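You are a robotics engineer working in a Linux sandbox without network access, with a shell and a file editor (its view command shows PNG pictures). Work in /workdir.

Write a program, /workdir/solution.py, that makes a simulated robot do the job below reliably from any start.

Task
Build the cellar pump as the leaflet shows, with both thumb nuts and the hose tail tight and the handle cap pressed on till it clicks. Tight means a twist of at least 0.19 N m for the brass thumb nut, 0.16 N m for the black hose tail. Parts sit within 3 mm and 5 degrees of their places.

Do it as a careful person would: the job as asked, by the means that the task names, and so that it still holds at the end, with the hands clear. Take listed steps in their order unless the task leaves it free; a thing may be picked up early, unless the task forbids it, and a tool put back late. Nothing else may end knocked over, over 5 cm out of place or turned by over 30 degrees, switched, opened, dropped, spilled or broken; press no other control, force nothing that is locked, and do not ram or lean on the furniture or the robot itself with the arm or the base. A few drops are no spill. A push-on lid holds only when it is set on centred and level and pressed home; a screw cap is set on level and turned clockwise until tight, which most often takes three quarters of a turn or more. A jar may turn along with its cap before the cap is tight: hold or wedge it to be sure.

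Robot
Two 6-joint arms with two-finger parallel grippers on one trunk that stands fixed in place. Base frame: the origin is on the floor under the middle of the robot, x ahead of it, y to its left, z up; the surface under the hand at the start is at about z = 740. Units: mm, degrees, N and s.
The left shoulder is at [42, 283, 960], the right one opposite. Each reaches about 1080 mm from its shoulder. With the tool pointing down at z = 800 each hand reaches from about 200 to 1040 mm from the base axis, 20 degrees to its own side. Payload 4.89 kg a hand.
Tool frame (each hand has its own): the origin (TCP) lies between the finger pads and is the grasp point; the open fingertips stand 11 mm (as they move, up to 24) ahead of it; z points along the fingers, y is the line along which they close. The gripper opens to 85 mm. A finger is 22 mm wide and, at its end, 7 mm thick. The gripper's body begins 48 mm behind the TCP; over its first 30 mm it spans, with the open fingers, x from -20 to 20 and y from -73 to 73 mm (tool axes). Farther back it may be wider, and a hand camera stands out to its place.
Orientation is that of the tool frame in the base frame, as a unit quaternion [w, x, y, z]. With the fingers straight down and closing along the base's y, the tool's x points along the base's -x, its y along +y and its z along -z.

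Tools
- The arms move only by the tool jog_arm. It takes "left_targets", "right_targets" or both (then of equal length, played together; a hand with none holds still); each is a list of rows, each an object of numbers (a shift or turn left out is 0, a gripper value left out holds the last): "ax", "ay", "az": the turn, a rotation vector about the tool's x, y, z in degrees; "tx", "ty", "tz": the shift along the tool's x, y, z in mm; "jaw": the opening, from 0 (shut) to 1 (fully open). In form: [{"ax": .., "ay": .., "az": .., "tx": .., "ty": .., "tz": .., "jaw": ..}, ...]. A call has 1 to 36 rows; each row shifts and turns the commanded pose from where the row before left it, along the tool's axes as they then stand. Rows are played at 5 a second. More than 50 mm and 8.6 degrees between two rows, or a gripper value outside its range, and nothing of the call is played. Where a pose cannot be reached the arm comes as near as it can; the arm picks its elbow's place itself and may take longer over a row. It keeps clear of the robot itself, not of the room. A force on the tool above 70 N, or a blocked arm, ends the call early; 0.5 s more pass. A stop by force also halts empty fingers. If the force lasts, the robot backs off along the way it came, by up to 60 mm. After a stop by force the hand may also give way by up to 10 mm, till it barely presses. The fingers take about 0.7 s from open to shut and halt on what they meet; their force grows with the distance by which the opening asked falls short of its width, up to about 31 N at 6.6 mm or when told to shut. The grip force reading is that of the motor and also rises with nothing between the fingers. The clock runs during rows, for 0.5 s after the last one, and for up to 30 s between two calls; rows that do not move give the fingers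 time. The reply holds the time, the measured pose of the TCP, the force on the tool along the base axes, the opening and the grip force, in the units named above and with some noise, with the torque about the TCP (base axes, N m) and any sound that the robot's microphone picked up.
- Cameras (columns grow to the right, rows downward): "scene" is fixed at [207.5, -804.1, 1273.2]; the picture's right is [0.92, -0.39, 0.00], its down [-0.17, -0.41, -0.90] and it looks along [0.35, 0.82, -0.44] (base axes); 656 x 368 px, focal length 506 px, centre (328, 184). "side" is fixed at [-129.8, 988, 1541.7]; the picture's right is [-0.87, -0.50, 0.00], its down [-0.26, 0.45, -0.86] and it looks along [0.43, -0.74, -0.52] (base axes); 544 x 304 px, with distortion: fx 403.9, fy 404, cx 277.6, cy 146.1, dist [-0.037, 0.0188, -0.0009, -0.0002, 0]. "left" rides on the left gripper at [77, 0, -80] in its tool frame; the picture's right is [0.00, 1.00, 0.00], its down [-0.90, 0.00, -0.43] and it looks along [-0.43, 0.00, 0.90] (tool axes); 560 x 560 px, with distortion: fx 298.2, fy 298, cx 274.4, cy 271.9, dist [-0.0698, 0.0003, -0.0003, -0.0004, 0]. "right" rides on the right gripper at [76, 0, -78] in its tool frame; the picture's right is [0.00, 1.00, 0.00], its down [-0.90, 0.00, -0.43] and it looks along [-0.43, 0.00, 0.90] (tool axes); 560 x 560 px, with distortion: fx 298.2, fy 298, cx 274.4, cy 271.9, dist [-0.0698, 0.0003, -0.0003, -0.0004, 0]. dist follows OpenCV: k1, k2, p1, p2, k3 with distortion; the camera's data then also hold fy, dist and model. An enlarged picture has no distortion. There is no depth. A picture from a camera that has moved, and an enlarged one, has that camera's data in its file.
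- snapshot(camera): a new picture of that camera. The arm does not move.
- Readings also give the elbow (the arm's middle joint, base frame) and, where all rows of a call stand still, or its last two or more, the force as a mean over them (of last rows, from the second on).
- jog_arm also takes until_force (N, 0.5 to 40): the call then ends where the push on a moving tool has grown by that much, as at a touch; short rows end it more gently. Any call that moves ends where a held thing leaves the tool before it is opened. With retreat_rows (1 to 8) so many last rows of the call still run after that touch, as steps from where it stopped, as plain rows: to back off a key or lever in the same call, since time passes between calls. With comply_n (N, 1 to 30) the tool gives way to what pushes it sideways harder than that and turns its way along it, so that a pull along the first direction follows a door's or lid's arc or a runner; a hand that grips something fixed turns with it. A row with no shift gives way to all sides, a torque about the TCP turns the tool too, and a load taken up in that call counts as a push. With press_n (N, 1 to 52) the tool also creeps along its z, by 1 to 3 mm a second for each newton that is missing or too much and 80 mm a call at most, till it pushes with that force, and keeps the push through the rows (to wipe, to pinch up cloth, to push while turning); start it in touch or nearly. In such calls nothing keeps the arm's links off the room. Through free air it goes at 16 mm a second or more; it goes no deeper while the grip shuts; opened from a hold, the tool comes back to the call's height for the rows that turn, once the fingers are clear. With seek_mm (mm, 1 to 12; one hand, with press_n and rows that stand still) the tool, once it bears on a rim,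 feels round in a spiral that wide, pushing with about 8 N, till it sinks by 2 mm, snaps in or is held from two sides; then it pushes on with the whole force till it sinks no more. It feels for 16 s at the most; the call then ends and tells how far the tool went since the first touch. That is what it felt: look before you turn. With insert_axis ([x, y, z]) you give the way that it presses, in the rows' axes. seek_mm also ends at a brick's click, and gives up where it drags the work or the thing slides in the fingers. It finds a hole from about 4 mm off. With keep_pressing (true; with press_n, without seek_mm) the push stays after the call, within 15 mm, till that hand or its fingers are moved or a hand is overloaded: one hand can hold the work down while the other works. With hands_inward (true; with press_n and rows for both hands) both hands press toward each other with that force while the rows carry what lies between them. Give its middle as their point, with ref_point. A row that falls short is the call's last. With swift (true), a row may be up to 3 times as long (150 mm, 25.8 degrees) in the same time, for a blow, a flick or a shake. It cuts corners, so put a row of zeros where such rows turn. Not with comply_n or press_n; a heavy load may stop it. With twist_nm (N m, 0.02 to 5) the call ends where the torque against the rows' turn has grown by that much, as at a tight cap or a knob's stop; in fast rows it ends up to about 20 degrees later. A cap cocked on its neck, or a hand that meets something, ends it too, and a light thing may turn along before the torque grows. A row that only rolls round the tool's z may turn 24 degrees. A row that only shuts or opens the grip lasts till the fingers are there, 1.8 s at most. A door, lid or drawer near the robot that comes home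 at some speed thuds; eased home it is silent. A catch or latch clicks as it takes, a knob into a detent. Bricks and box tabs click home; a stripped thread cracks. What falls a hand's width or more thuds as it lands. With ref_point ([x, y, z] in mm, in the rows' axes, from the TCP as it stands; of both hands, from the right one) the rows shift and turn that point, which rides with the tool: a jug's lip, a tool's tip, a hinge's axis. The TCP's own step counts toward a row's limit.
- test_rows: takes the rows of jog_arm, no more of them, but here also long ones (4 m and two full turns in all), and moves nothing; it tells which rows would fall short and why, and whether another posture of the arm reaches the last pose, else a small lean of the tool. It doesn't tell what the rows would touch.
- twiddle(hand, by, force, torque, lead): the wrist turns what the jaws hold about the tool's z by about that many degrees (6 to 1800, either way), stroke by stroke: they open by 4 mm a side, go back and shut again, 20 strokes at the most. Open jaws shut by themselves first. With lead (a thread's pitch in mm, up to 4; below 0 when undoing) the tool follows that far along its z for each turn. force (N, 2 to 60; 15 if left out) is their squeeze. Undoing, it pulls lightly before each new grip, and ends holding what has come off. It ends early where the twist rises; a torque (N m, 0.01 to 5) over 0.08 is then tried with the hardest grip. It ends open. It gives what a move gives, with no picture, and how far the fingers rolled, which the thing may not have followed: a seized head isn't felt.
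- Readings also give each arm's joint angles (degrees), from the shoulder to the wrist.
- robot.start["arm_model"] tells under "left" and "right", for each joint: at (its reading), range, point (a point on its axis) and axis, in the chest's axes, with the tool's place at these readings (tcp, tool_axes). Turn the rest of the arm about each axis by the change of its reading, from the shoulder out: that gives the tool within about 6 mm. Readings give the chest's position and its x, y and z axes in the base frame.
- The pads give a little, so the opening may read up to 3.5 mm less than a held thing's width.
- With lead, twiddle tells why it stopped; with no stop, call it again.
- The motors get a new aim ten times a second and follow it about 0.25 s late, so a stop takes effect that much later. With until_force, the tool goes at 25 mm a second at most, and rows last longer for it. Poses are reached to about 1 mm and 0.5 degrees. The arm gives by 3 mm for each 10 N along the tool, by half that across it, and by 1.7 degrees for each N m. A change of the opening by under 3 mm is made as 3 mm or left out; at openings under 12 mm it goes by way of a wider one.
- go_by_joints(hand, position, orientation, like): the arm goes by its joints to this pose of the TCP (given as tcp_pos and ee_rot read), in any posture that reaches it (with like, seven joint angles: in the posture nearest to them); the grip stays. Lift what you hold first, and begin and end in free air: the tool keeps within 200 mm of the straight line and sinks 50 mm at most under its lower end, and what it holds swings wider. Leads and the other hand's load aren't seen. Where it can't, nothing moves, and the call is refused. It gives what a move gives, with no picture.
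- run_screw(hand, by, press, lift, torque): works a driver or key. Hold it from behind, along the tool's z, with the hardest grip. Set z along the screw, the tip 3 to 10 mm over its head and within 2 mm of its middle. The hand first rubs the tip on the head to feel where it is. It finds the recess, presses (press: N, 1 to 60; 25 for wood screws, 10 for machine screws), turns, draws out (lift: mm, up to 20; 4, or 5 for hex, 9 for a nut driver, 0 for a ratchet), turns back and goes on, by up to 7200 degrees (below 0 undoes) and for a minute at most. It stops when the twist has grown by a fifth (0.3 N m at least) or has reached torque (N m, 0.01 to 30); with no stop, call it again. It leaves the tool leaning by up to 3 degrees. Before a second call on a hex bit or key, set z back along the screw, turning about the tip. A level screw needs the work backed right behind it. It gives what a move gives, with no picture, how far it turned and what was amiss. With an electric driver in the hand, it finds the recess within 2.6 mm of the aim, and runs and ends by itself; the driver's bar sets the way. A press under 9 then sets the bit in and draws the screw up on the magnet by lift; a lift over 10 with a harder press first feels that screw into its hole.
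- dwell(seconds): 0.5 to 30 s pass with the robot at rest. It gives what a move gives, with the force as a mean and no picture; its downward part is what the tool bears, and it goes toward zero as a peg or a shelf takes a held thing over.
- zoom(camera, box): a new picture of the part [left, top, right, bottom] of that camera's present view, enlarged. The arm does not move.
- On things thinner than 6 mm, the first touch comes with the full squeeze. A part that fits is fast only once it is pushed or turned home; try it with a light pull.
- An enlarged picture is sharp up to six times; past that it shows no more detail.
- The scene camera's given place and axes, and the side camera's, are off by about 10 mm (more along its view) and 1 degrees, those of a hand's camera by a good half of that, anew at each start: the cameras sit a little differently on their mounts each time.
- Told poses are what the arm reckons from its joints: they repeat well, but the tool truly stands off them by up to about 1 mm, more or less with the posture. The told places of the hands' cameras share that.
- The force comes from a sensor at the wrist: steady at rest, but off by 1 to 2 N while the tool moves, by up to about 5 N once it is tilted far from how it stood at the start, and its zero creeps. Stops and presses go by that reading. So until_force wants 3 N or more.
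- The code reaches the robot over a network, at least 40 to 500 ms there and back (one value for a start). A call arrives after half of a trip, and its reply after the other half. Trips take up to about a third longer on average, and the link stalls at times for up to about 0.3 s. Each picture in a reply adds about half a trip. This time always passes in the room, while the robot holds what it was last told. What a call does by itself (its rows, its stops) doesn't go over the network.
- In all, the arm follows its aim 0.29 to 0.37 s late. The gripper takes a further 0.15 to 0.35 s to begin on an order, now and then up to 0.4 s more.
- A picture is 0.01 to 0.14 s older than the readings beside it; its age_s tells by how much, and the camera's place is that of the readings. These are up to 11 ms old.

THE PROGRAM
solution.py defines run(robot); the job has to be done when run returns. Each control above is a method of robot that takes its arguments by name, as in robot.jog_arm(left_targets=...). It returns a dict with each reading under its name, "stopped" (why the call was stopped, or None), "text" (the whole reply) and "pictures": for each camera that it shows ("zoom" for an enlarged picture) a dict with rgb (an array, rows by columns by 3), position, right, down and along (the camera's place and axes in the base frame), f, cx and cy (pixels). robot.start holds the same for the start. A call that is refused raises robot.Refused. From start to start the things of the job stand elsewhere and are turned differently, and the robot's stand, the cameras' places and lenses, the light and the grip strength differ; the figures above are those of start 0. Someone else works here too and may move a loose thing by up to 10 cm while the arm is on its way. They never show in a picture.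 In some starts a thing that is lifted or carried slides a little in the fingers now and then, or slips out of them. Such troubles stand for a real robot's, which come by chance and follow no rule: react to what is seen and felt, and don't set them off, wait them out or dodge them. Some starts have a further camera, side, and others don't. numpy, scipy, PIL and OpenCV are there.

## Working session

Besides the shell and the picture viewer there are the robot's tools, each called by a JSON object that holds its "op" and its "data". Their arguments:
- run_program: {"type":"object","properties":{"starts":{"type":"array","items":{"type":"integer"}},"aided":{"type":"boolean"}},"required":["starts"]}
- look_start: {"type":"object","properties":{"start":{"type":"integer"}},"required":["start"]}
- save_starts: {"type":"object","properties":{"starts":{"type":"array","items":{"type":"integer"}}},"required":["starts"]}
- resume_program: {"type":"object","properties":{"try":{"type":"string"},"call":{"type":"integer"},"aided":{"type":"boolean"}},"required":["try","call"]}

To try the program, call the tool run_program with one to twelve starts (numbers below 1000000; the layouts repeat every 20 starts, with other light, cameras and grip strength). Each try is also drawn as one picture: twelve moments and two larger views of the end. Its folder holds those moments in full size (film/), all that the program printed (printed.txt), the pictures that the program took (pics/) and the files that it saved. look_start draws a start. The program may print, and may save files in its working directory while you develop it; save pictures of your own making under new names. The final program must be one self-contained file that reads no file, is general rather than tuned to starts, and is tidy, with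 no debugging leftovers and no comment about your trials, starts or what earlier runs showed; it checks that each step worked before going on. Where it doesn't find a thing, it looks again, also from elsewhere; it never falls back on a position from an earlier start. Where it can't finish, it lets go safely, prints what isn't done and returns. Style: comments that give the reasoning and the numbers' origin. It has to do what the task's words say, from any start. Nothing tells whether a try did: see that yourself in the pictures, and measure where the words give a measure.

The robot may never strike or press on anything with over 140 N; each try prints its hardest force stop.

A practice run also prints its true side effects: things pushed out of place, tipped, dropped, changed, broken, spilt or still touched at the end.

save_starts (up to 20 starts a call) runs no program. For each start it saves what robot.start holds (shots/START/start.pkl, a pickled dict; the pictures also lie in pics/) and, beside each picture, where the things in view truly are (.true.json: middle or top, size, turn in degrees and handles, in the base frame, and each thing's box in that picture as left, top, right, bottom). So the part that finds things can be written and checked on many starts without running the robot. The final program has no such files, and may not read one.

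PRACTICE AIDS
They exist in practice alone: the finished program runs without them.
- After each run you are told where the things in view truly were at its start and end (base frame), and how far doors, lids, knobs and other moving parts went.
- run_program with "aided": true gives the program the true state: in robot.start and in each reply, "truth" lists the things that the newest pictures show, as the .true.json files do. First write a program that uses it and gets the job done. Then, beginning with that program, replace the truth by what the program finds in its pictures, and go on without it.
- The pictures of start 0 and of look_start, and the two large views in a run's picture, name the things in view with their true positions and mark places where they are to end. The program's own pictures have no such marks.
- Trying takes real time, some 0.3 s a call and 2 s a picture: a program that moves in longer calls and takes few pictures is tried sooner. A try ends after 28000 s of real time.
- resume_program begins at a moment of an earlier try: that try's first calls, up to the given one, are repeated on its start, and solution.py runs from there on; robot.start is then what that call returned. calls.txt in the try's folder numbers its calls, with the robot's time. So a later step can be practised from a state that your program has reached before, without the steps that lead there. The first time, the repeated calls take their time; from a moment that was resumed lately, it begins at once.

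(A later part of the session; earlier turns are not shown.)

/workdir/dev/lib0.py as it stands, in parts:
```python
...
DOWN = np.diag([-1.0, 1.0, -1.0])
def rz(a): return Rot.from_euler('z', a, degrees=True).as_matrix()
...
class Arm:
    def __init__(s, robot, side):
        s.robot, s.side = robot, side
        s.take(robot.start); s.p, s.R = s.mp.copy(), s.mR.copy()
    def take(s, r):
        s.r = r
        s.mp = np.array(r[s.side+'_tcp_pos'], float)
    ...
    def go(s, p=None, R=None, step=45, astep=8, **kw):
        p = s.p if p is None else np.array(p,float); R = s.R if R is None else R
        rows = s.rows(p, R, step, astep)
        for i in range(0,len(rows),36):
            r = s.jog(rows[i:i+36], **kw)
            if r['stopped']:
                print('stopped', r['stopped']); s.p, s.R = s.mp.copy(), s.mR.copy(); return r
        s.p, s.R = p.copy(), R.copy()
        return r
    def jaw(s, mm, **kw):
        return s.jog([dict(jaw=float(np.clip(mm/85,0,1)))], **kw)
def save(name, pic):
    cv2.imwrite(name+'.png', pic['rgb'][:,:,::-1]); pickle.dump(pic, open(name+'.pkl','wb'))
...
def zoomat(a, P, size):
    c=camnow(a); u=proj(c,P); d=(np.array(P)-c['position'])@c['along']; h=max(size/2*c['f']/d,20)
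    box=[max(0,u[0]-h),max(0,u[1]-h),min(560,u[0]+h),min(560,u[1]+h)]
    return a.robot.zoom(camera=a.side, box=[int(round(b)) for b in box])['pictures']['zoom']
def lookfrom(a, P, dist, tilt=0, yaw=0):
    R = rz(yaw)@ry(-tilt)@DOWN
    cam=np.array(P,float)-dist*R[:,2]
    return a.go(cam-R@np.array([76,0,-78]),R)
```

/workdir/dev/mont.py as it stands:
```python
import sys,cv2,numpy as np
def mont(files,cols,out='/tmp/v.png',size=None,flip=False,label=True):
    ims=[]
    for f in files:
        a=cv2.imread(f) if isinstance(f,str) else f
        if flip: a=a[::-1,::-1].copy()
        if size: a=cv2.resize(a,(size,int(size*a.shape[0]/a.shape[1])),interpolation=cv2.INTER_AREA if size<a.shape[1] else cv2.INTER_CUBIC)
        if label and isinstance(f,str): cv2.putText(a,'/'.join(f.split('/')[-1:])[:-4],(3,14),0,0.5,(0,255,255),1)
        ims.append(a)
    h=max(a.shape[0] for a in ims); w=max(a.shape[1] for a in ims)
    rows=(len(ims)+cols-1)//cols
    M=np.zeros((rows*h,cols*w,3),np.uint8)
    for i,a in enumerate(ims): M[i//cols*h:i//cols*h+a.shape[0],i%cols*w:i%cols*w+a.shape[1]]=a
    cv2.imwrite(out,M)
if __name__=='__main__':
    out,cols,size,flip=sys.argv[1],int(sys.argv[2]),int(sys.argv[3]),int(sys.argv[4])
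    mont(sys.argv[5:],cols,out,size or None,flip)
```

View /tmp/v.png

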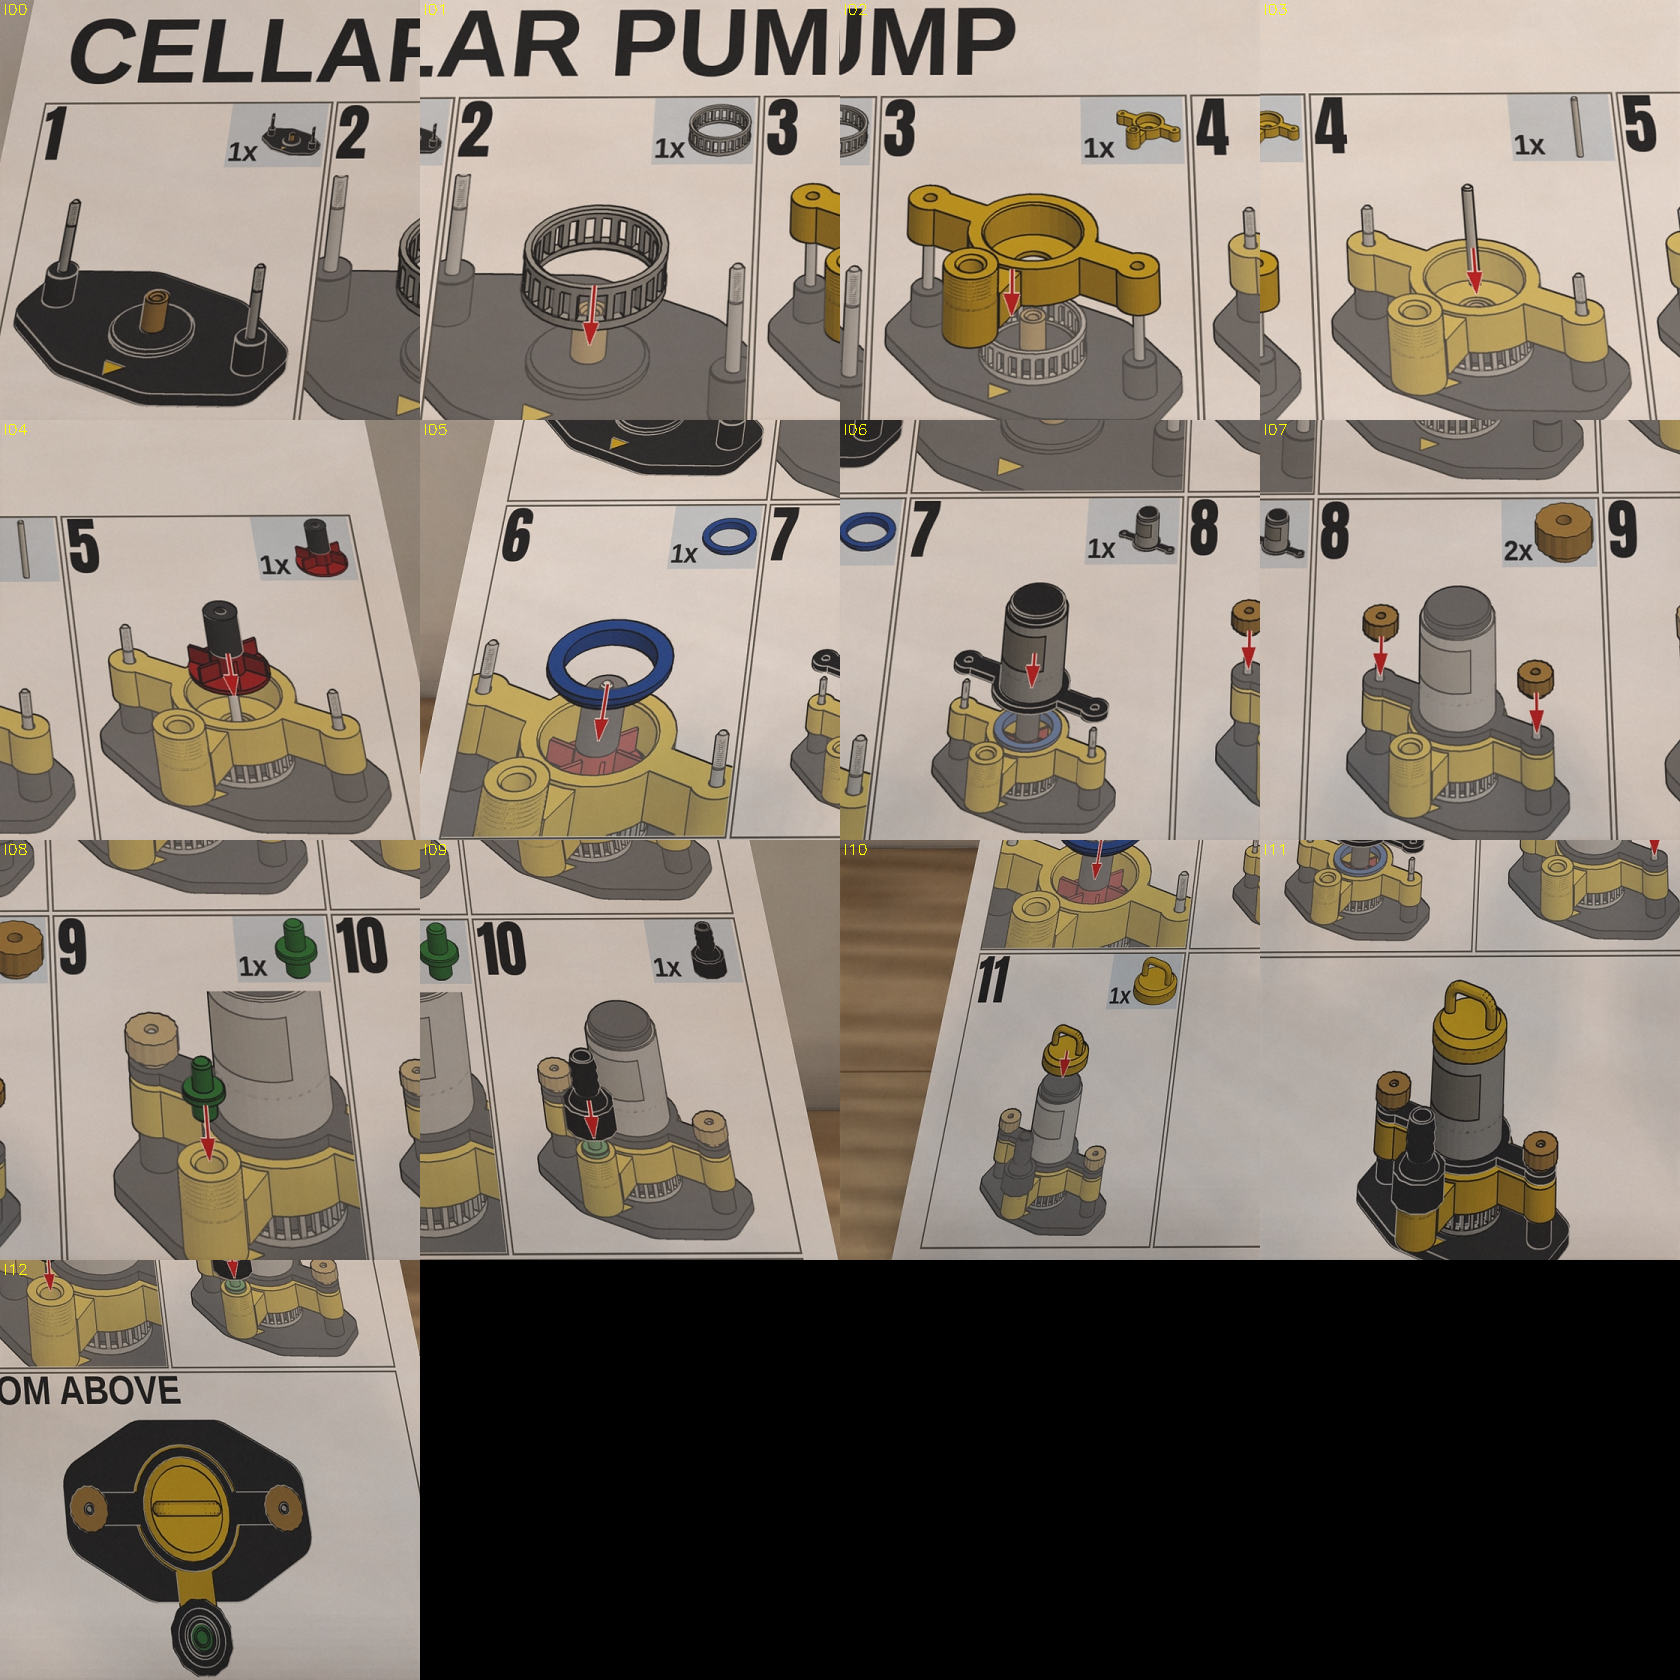

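View /tmp/v2.png

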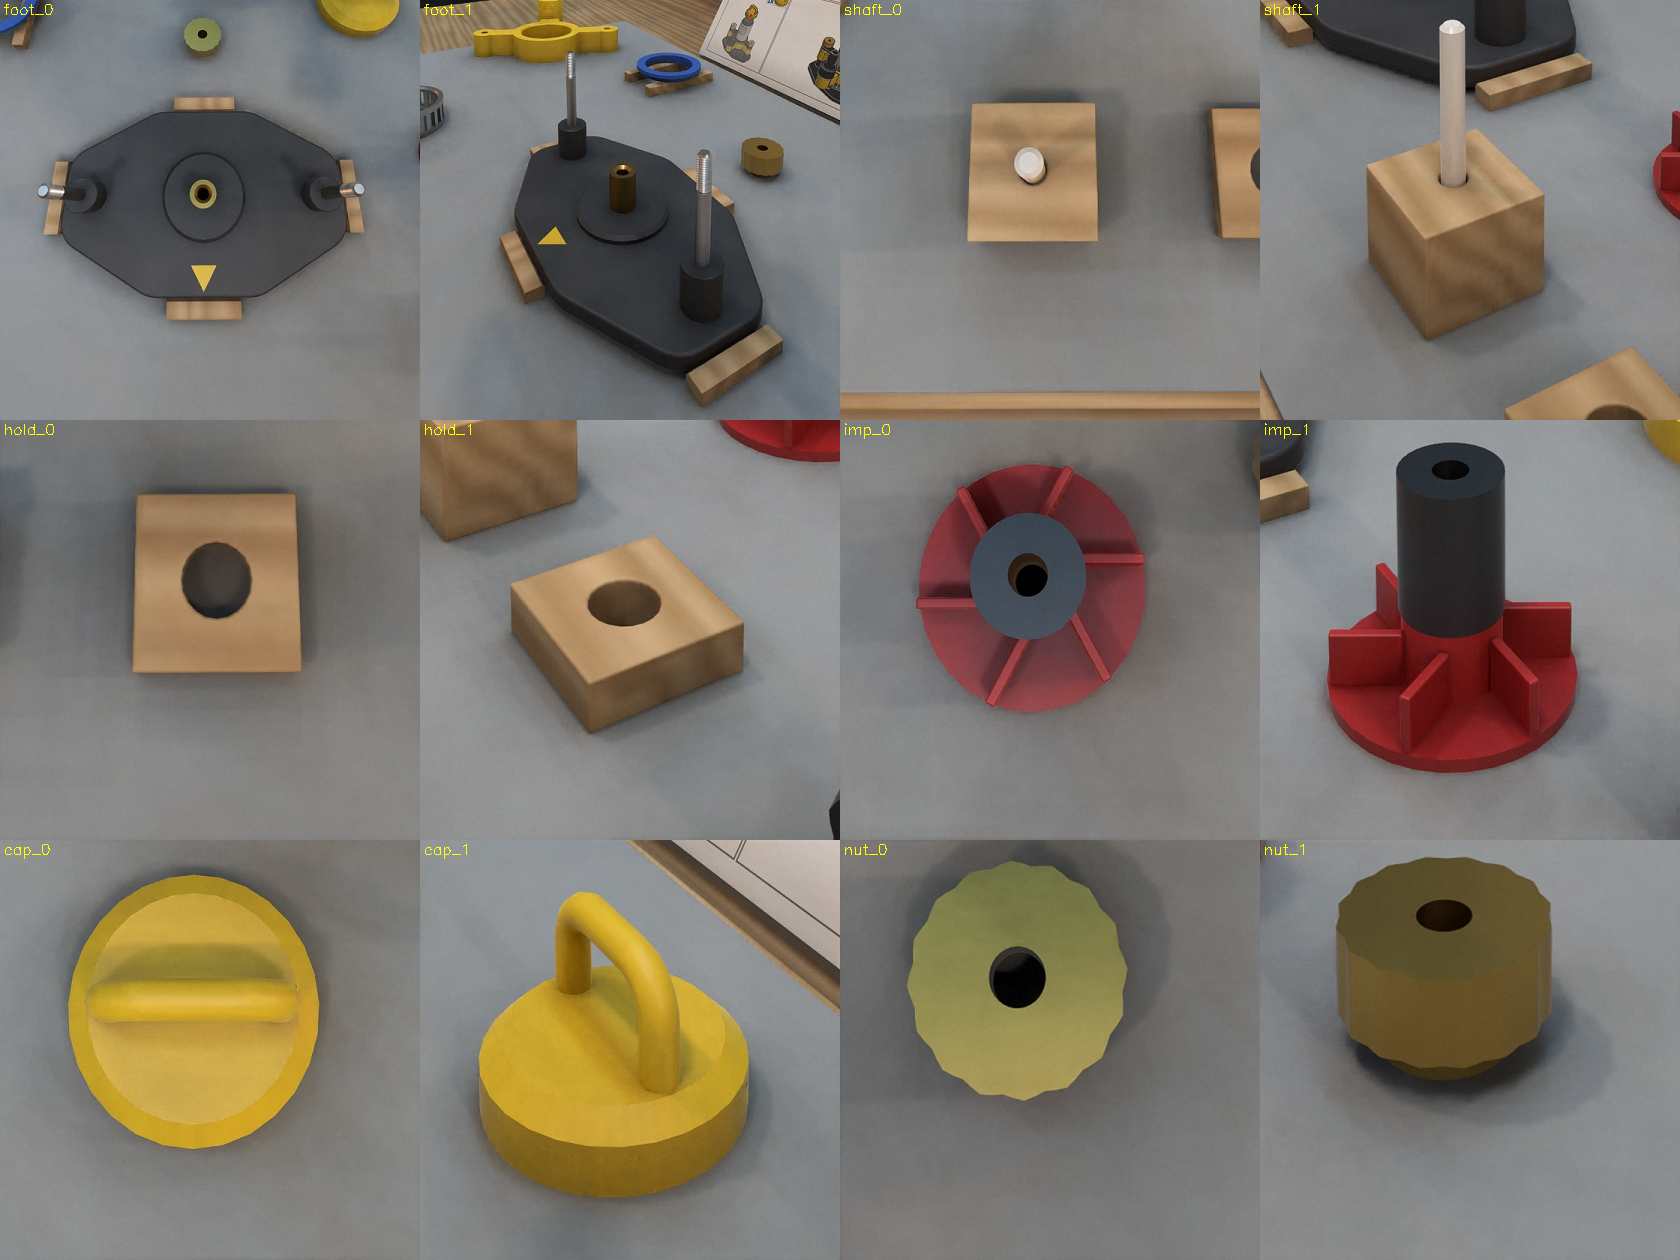

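View /tmp/v3.png

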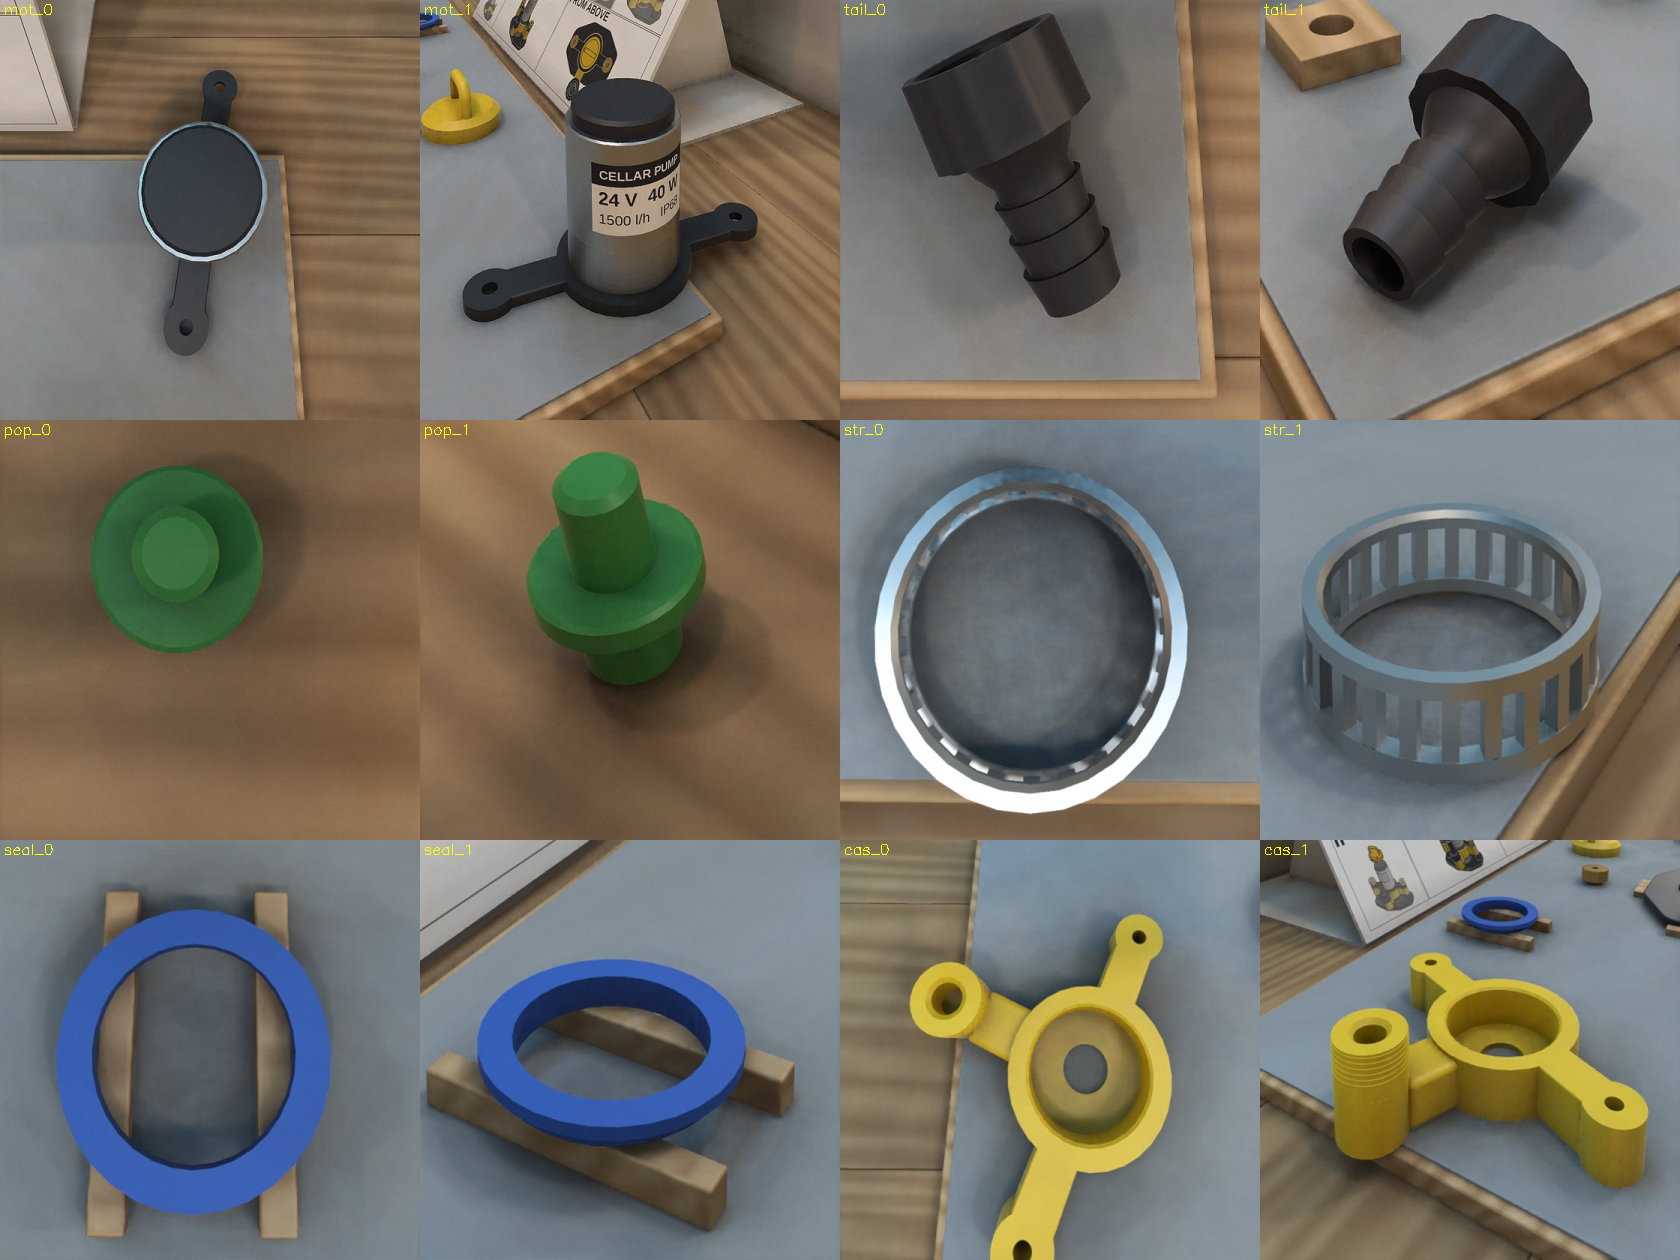

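```bash
cd /workdir
python3 dev/mont.py /tmp/v.png 5 336 1 $(for s in $(seq 0 19); do echo shots/$s/pics/000_right.png; done)
```

```text
(no output)
```

View /tmp/v.png

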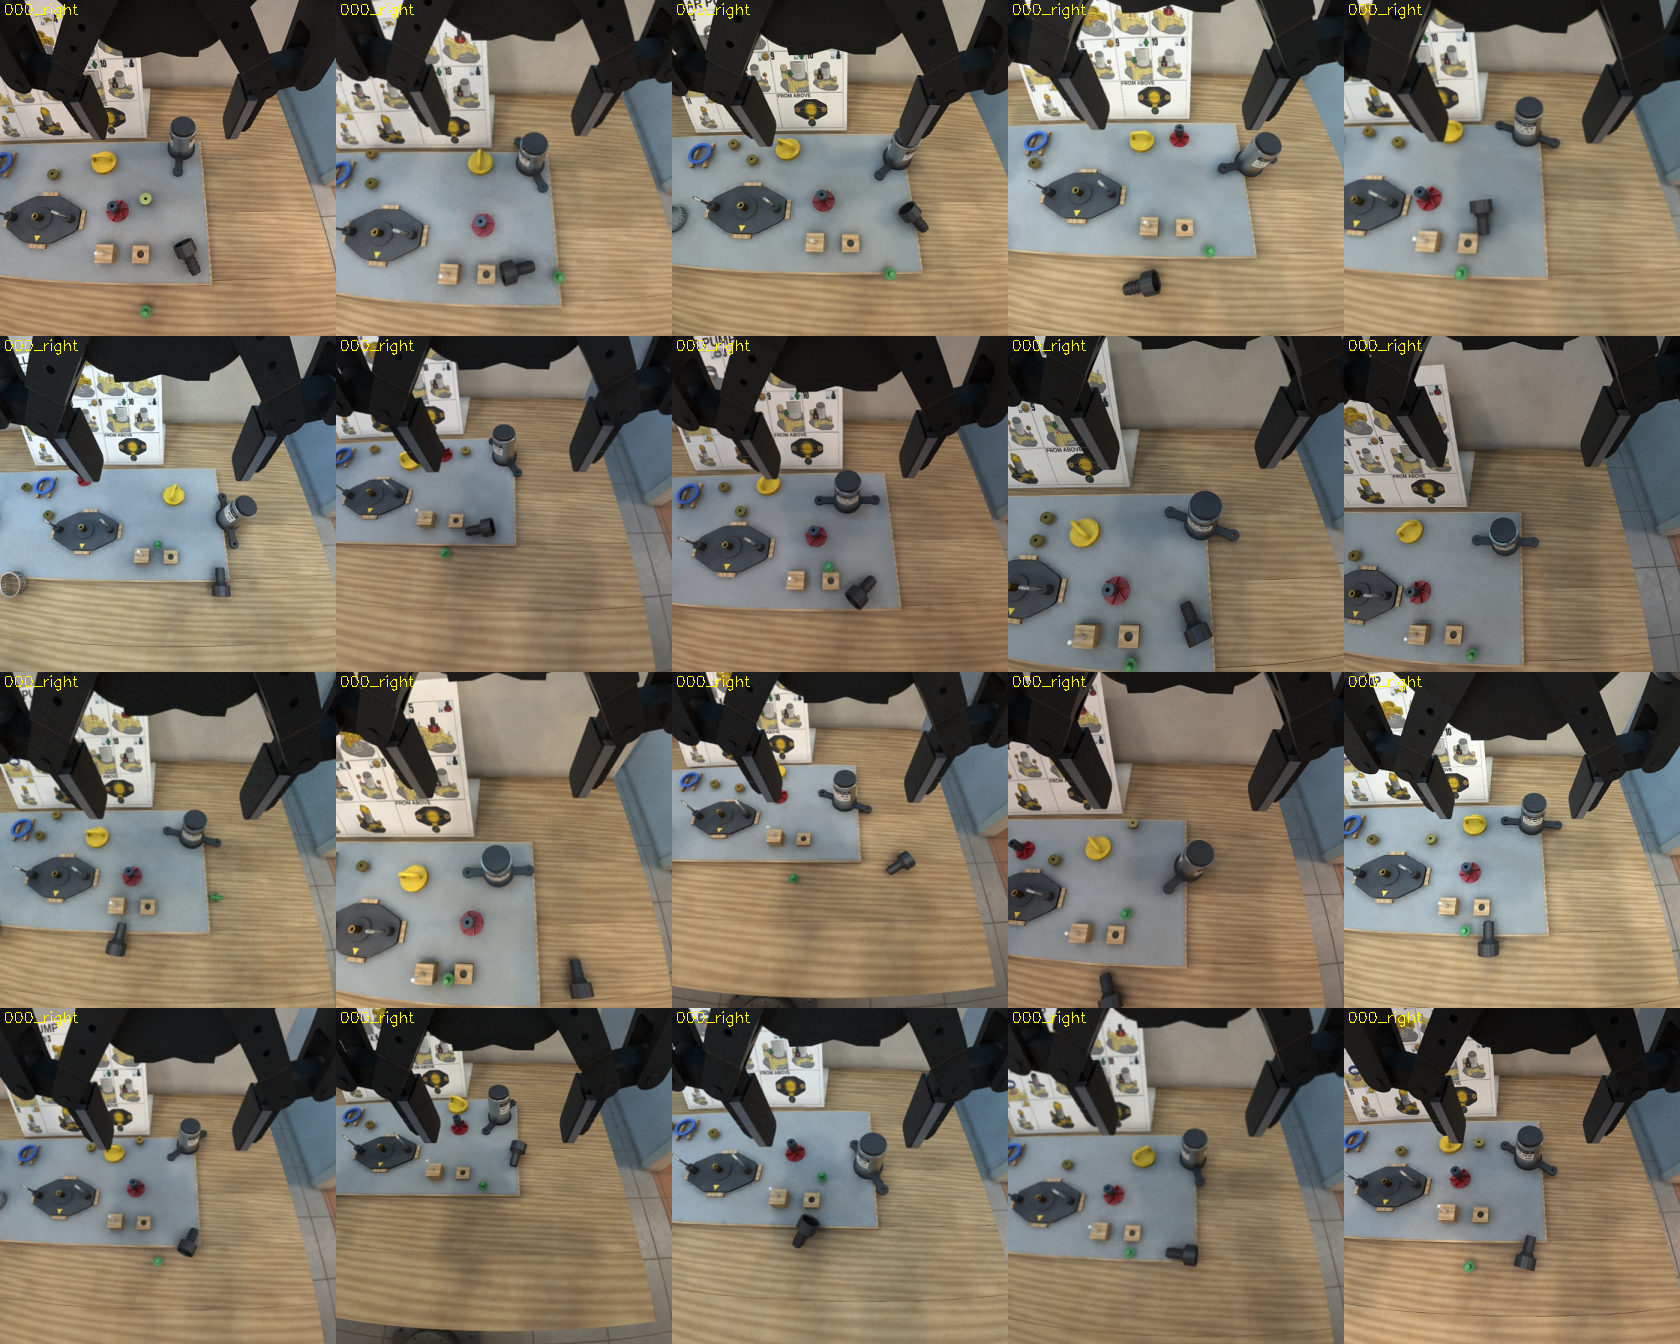

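```bash
cd /workdir && cat dev/lib0.py > solution.py; cat >> solution.py <<'EOF'
def sv(a,name,pic):
    pic['tcp']=a.mp.copy(); pic['R']=a.mR.copy(); pic['gap']=a.gap; pic['q']=a.r[a.side+'_joint angles']; pic['side']=a.side; save(name,pic)
def run(robot):
    L, Rr = Arm(robot,'left'), Arm(robot,'right')
    L.go([450,520,1050])
    F=[560,5,780]
    for a,sg in((Rr,1),(L,-1)):
        for i,(d,t,y) in enumerate([(200,0,0),(340,0,0),(200,0,90),(200,0,-90),(240,35,0),(240,35,70*sg),(240,30,-50*sg),(200,0,-150*sg),(300,65,20*sg)]):
            lookfrom(a,F,d,t,y); sv(a,f'foot_{a.side}_{i}', zoomat(a,F,200))
        if a is Rr:
            items=[('shaft',[495,-145,780],90),('imp',[580,-155,773],75),('cap',[695,-110,774],85),('nut',[603,-215,760],55),('mot',[737,-294,796],180),('tail',[489,-302,769],90),('pop',[399,-223,754],55)]
        else:
            items=[('str',[471,187,762],85),('seal',[693,155,765],90),('cas',[634,310,774],190)]
        for n,P,s in items:
            for i,(d,t,y) in enumerate([(200,0,0),(260,40,-30*sg),(330,68,60*sg)]):
                lookfrom(a,P,d,t,y); sv(a,f'{n}_{i}', zoomat(a,P,s))
        a.go([450,-520*sg,1050],DOWN)
    # gripper from the side
    Rr.go([560,-100,1000],DOWN)
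    P=[560,-100,1070]
    lookfrom(L,P,450,90,-90)
    sv(L,'grip_side',zoomat(L,P,260))
    Rr.go(R=rz(-90)@DOWN)
    for g in (85,60,34,10,0):
        Rr.jaw(g); print(g,Rr.gap,Rr.r['t']); sv(L,f'grip_{g}',zoomat(L,P,260))
        sv(Rr,f'own_{g}',robot.zoom(camera='right',box=[100,200,450,550])['pictures']['zoom'])
EOF
```

```text
(no output)
```

{"op": "run_program", "data": {"starts": [0]}}

```text
start 0: the program crashed; ended at 159 s after 88 calls; force stops 0; side effects: none; picture: runs/004_start0/film.png
truly, at the start (base frame, mm): slotted strainer ring middle [471.0, 187.0, 762.0], turned -179.0 degrees; yellow pump casing middle [634.0, 310.0, 774.0], turned 156.0 degrees; white ceramic shaft middle [495.0, -145.0, 785.0], turned -90.0 degrees; red impeller middle [580.0, -155.0, 773.0], turned -90.0 degrees; blue sealing ring middle [693.0, 155.0, 765.0], turned -90.0 degrees; pump motor middle [737.0, -294.0, 796.0], turned 172.0 degrees; green valve poppet middle [399.0, -223.0, 754.0], turned 175.0 degrees; brass thumb nut middle [662.0, 6.0, 760.0], turned 21.0 degrees; brass thumb nut middle [603.0, -215.0, 760.0], turned 173.0 degrees; black hose tail middle [489.0, -302.0, 769.0], turned -154.0 degrees; yellow handle cap middle [695.0, -110.0, 774.0], turned -90.0 degrees; pump foot middle [560.0, 5.0, 791.0], turned -90.0 degrees; pump work board middle [600.0, 5.0, 759.0], turned -90.0 degrees; pump leaflet middle [872.0, 5.0, 873.0], turned -90.0 degrees
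truly, at the end (base frame, mm): slotted strainer ring middle [471.0, 187.0, 762.0], turned -179.0 degrees; yellow pump casing middle [634.0, 310.0, 774.0], turned 156.0 degrees; white ceramic shaft middle [495.0, -145.0, 785.0], turned -90.0 degrees; red impeller middle [580.0, -155.0, 773.0], turned -90.0 degrees; blue sealing ring middle [693.0, 155.0, 765.0], turned -90.0 degrees; pump motor middle [801.0, -328.0, 792.0], turned 139.0 degrees; green valve poppet middle [399.0, -223.0, 754.0], turned 175.0 degrees; brass thumb nut middle [662.0, 6.0, 760.0], turned 21.0 degrees; brass thumb nut middle [603.0, -215.0, 760.0], turned 173.0 degrees; black hose tail middle [487.0, -298.0, 769.0], turned 161.0 degrees; yellow handle cap middle [695.0, -110.0, 774.0], turned -90.0 degrees; pump leaflet middle [873.0, 20.0, 873.0], turned -90.0 degrees
Traceback (most recent call last):
  File "solution.py", line 78, in run
    lookfrom(a,P,d,t,y); sv(a,f'{n}_{i}', zoomat(a,P,s))
                                          ~~~~~~^^^^^^^
  File "solution.py", line 58, in zoomat
    return a.robot.zoom(camera=a.side, box=[int(round(b)) for b in box])['pictures']['zoom']
           ~~~~~~~~~~~~^^^^^^^^^^^^^^^^^^^^^^^^^^^^^^^^^^^^^^^^^^^^^^^^^
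Refused: 3680 is not a number from 0 to 560
```

```bash
cd /workdir/runs/004_start0 && python3 ../../dev/mont.py /tmp/v.png 4 400 1 grip_side.png grip_85.png grip_60.png grip_34.png grip_0.png own_85.png own_34.png own_0.png
```

```text
[ WARN:0@0.012] global loadsave.cpp:275 findDecoder imread_('grip_side.png'): can't open/read file: check file path/integrity
Traceback (most recent call last):
  File "/workdir/runs/004_start0/../../dev/mont.py", line 17, in <module>
    mont(sys.argv[5:],cols,out,size or None,flip)
    ~~~~^^^^^^^^^^^^^^^^^^^^^^^^^^^^^^^^^^^^^^^^^
  File "/workdir/runs/004_start0/../../dev/mont.py", line 6, in mont
    if flip: a=a[::-1,::-1].copy()
               ~^^^^^^^^^^^
TypeError: 'NoneType' object is not subscriptable
```

View /tmp/v.png

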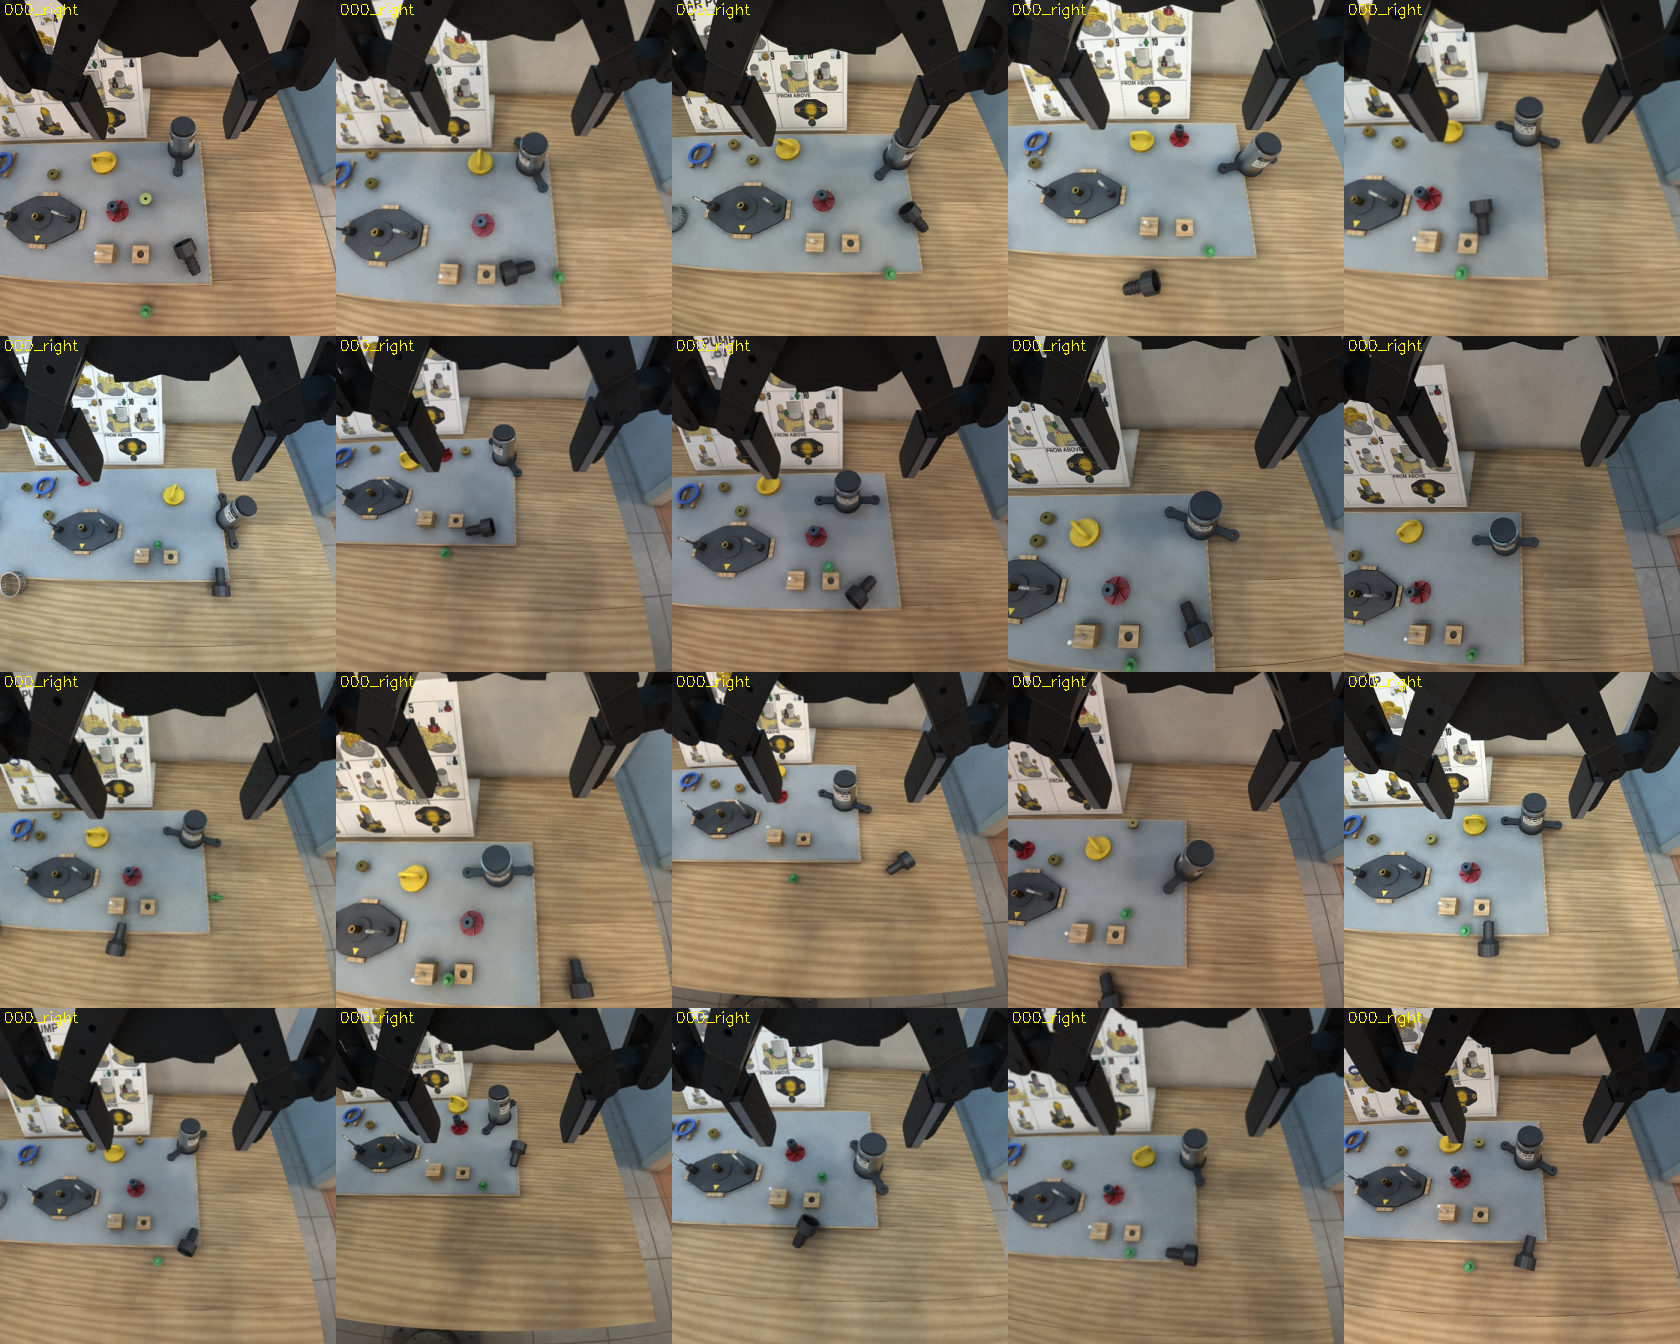

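```bash
cd /workdir/runs/004_start0 && head -c 1500 printed.txt; ls *.png | tr '\n' ' '; python3 -c "
import pickle,glob,os
for f in sorted(glob.glob('*.pkl')):
    if f.startswith('foot'): continue
    p=pickle.load(open(f,'rb')); print(f,p['tcp'],p['q'])
" | grep _2
```

```text
Traceback (most recent call last):
  File "solution.py", line 78, in run
    lookfrom(a,P,d,t,y); sv(a,f'{n}_{i}', zoomat(a,P,s))
                                          ~~~~~~^^^^^^^
  File "solution.py", line 58, in zoomat
    return a.robot.zoom(camera=a.side, box=[int(round(b)) for b in box])['pictures']['zoom']
           ~~~~~~~~~~~~^^^^^^^^^^^^^^^^^^^^^^^^^^^^^^^^^^^^^^^^^^^^^^^^^
Refused: 3680 is not a number from 0 to 560
cap_0.png cap_1.png cap_2.png film.png foot_left_0.png foot_left_1.png foot_left_2.png foot_left_3.png foot_left_4.png foot_left_5.png foot_left_6.png foot_left_7.png foot_left_8.png foot_right_0.png foot_right_1.png foot_right_2.png foot_right_3.png foot_right_4.png foot_right_5.png foot_right_6.png foot_right_7.png foot_right_8.png imp_0.png imp_1.png imp_2.png mot_0.png mot_1.png mot_2.png nut_0.png nut_1.png nut_2.png pop_0.png pop_1.png pop_2.png shaft_0.png shaft_1.png shaft_2.png str_0.png str_1.png str_2.png tail_0.png tail_1.png tail_2.png cap_2.pkl [ 592.1 -328.2  907.7] [-17.6, 20.4, 0.0, 143.7, 210.8, 61.9, -18.0]
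imp_2.pkl [ 482.3 -281.4  939.2] [-14.6, 3.2, 0.0, 158.7, 209.5, 64.0, -15.9]
mot_2.pkl [ 498.  -482.1  952.2] [-47.6, -9.6, 0.0, 155.0, 178.9, 52.3, -36.9]
nut_2.pkl [ 479.1 -325.   930.3] [-15.4, 0.8, 0.0, 159.0, 206.4, 73.5, -9.5]
pop_2.pkl [ 404.8 -155.1  968. ] [33.6, -2.7, 0.0, 145.3, 182.1, 115.5, 32.4]
shaft_2.pkl [ 432.4 -214.6  961.8] [2.4, -4.8, 0.0, 159.2, 205.9, 76.7, -4.4]
str_2.pkl [411.9 229.5 945.1] [11.7, -4.4, 0.0, 158.9, 203.0, 94.5, 10.3]
tail_2.pkl [ 376.2 -272.3  983.1] [8.4, -29.3, 0.0, 158.9, 174.8, 98.1, 12.9]
```

View /workdir/runs/004_start0/film.png

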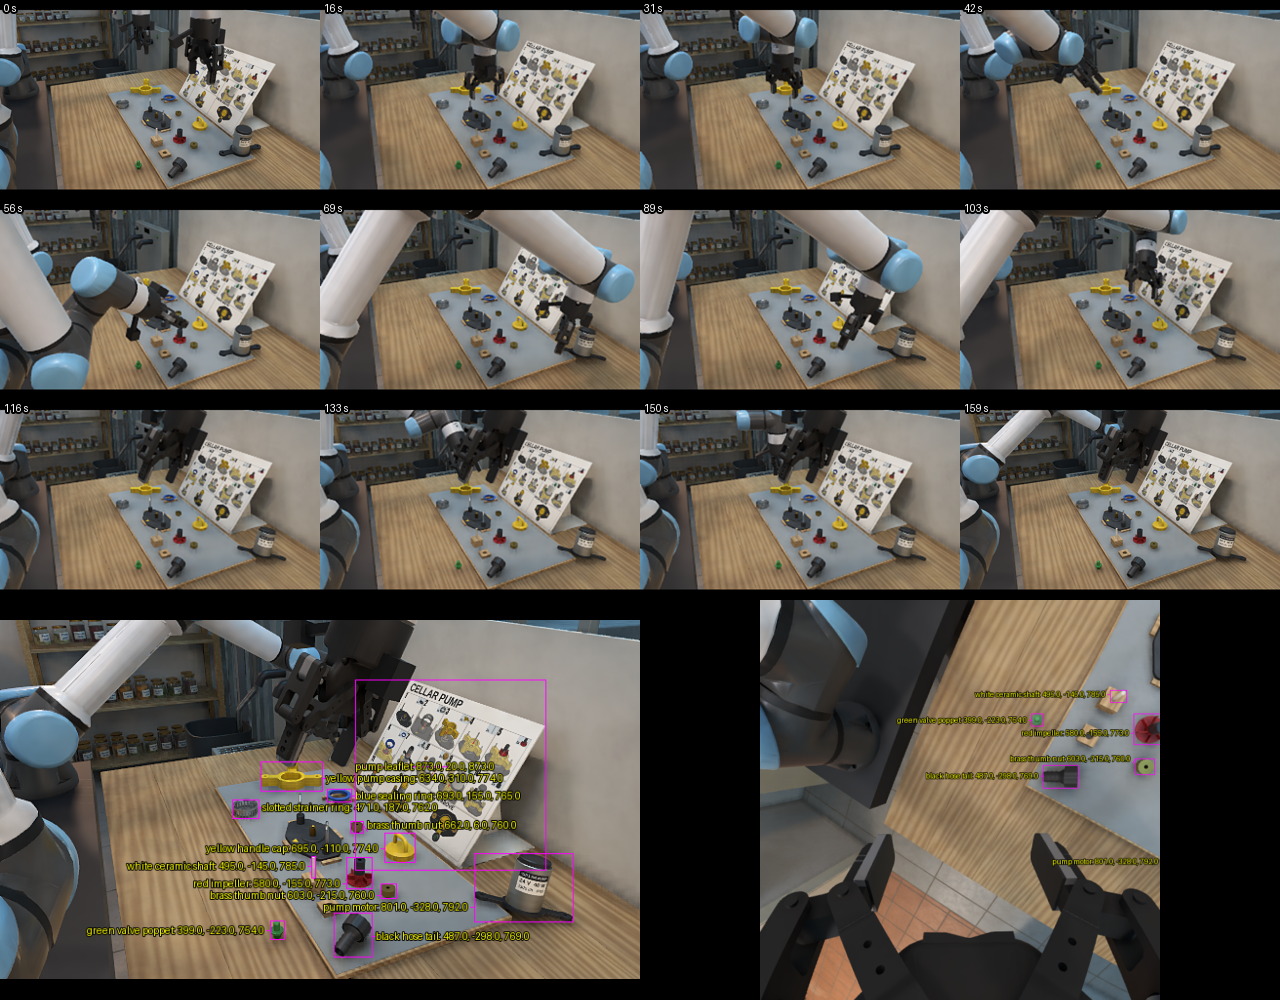

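```bash
cd /workdir && python3 - <<'EOF'
s=open('dev/lib0.py').read()
s=s.replace("""        rows = s.rows(p, R, step, astep)
""","""        s.p, s.R = s.mp.copy(), s.mR.copy()
        rows = s.rows(p, R, step, astep)
""").replace("""        s.p, s.R = p.copy(), R.copy()
""","""        s.p, s.R = p.copy(), R.copy()
        if np.linalg.norm(s.mp-p)>1: print('short',s.side,p,s.mp,r[s.side+'_joint angles'])
""")
s+='''
def sv(a,name,pic):
    pic['tcp']=a.mp.copy(); pic['R']=a.mR.copy(); pic['gap']=a.gap; pic['q']=a.r[a.side+'_joint angles']; pic['side']=a.side; save(name,pic)
'''
open('dev/lib0.py','w').write(s)
EOF
cat dev/lib0.py > solution.py; cat >> solution.py <<'EOF'
def run(robot):
    L, Rr = Arm(robot,'left'), Arm(robot,'right')
    T={t['name']:t['centre'] for t in robot.start['truth']['things']} if isinstance(robot.start['truth'],dict) else {t['name']:t['centre'] for t in robot.start['truth']}
    print(robot.start['truth'])
    L.go([550,520,1050])
    F=np.array(T['pump foot'])-[0,0,11]
    for a,sg in((Rr,1),(L,-1)):
        for i,(d,t,y) in enumerate([(220,0,0),(340,0,0),(240,35,0),(240,35,70*sg),(220,0,90*sg),(300,62,20*sg),(240,30,-50*sg),(220,0,-90*sg)]):
            lookfrom(a,F,d,t,y); sv(a,f'foot_{a.side}_{i}', zoomat(a,F,200))
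        if a is Rr:
            items=[('shaft','white ceramic shaft',90),('imp','red impeller',75),('cap','yellow handle cap',85),('nut','brass thumb nut',55),('mot','pump motor',180),('tail','black hose tail',90),('pop','green valve poppet',55)]
        else:
            items=[('str','slotted strainer ring',85),('seal','blue sealing ring',90),('cas','yellow pump casing',190)]
        for n,P,s in items:
            P=T[P]
            for i,(d,t,y) in enumerate([(230,0,0),(280,40,-30*sg),(330,64,90*sg if P[0]<700 else 50*sg)]):
                lookfrom(a,P,d,t,y); sv(a,f'{n}_{i}', zoomat(a,P,s))
        a.go([550,-520*sg,1050],DOWN)
    Rr.go([660,-100,1000],DOWN)
    P=[660,-100,1070]
    lookfrom(L,P,450,90,-90)
    sv(L,'grip_side',zoomat(L,P,260)); print('side',Rr.mp,Rr.mR)
    Rr.go(R=rz(-90)@DOWN); print('front',Rr.mp,Rr.mR)
    for g in (85,60,34,10,0):
        Rr.jaw(g); print(g,Rr.gap,Rr.r['t']); sv(L,f'grip_{g}',zoomat(L,P,260))
        sv(Rr,f'own_{g}',robot.zoom(camera='right',box=[100,200,450,550])['pictures']['zoom'])
EOF
```

```text
(no output)
```

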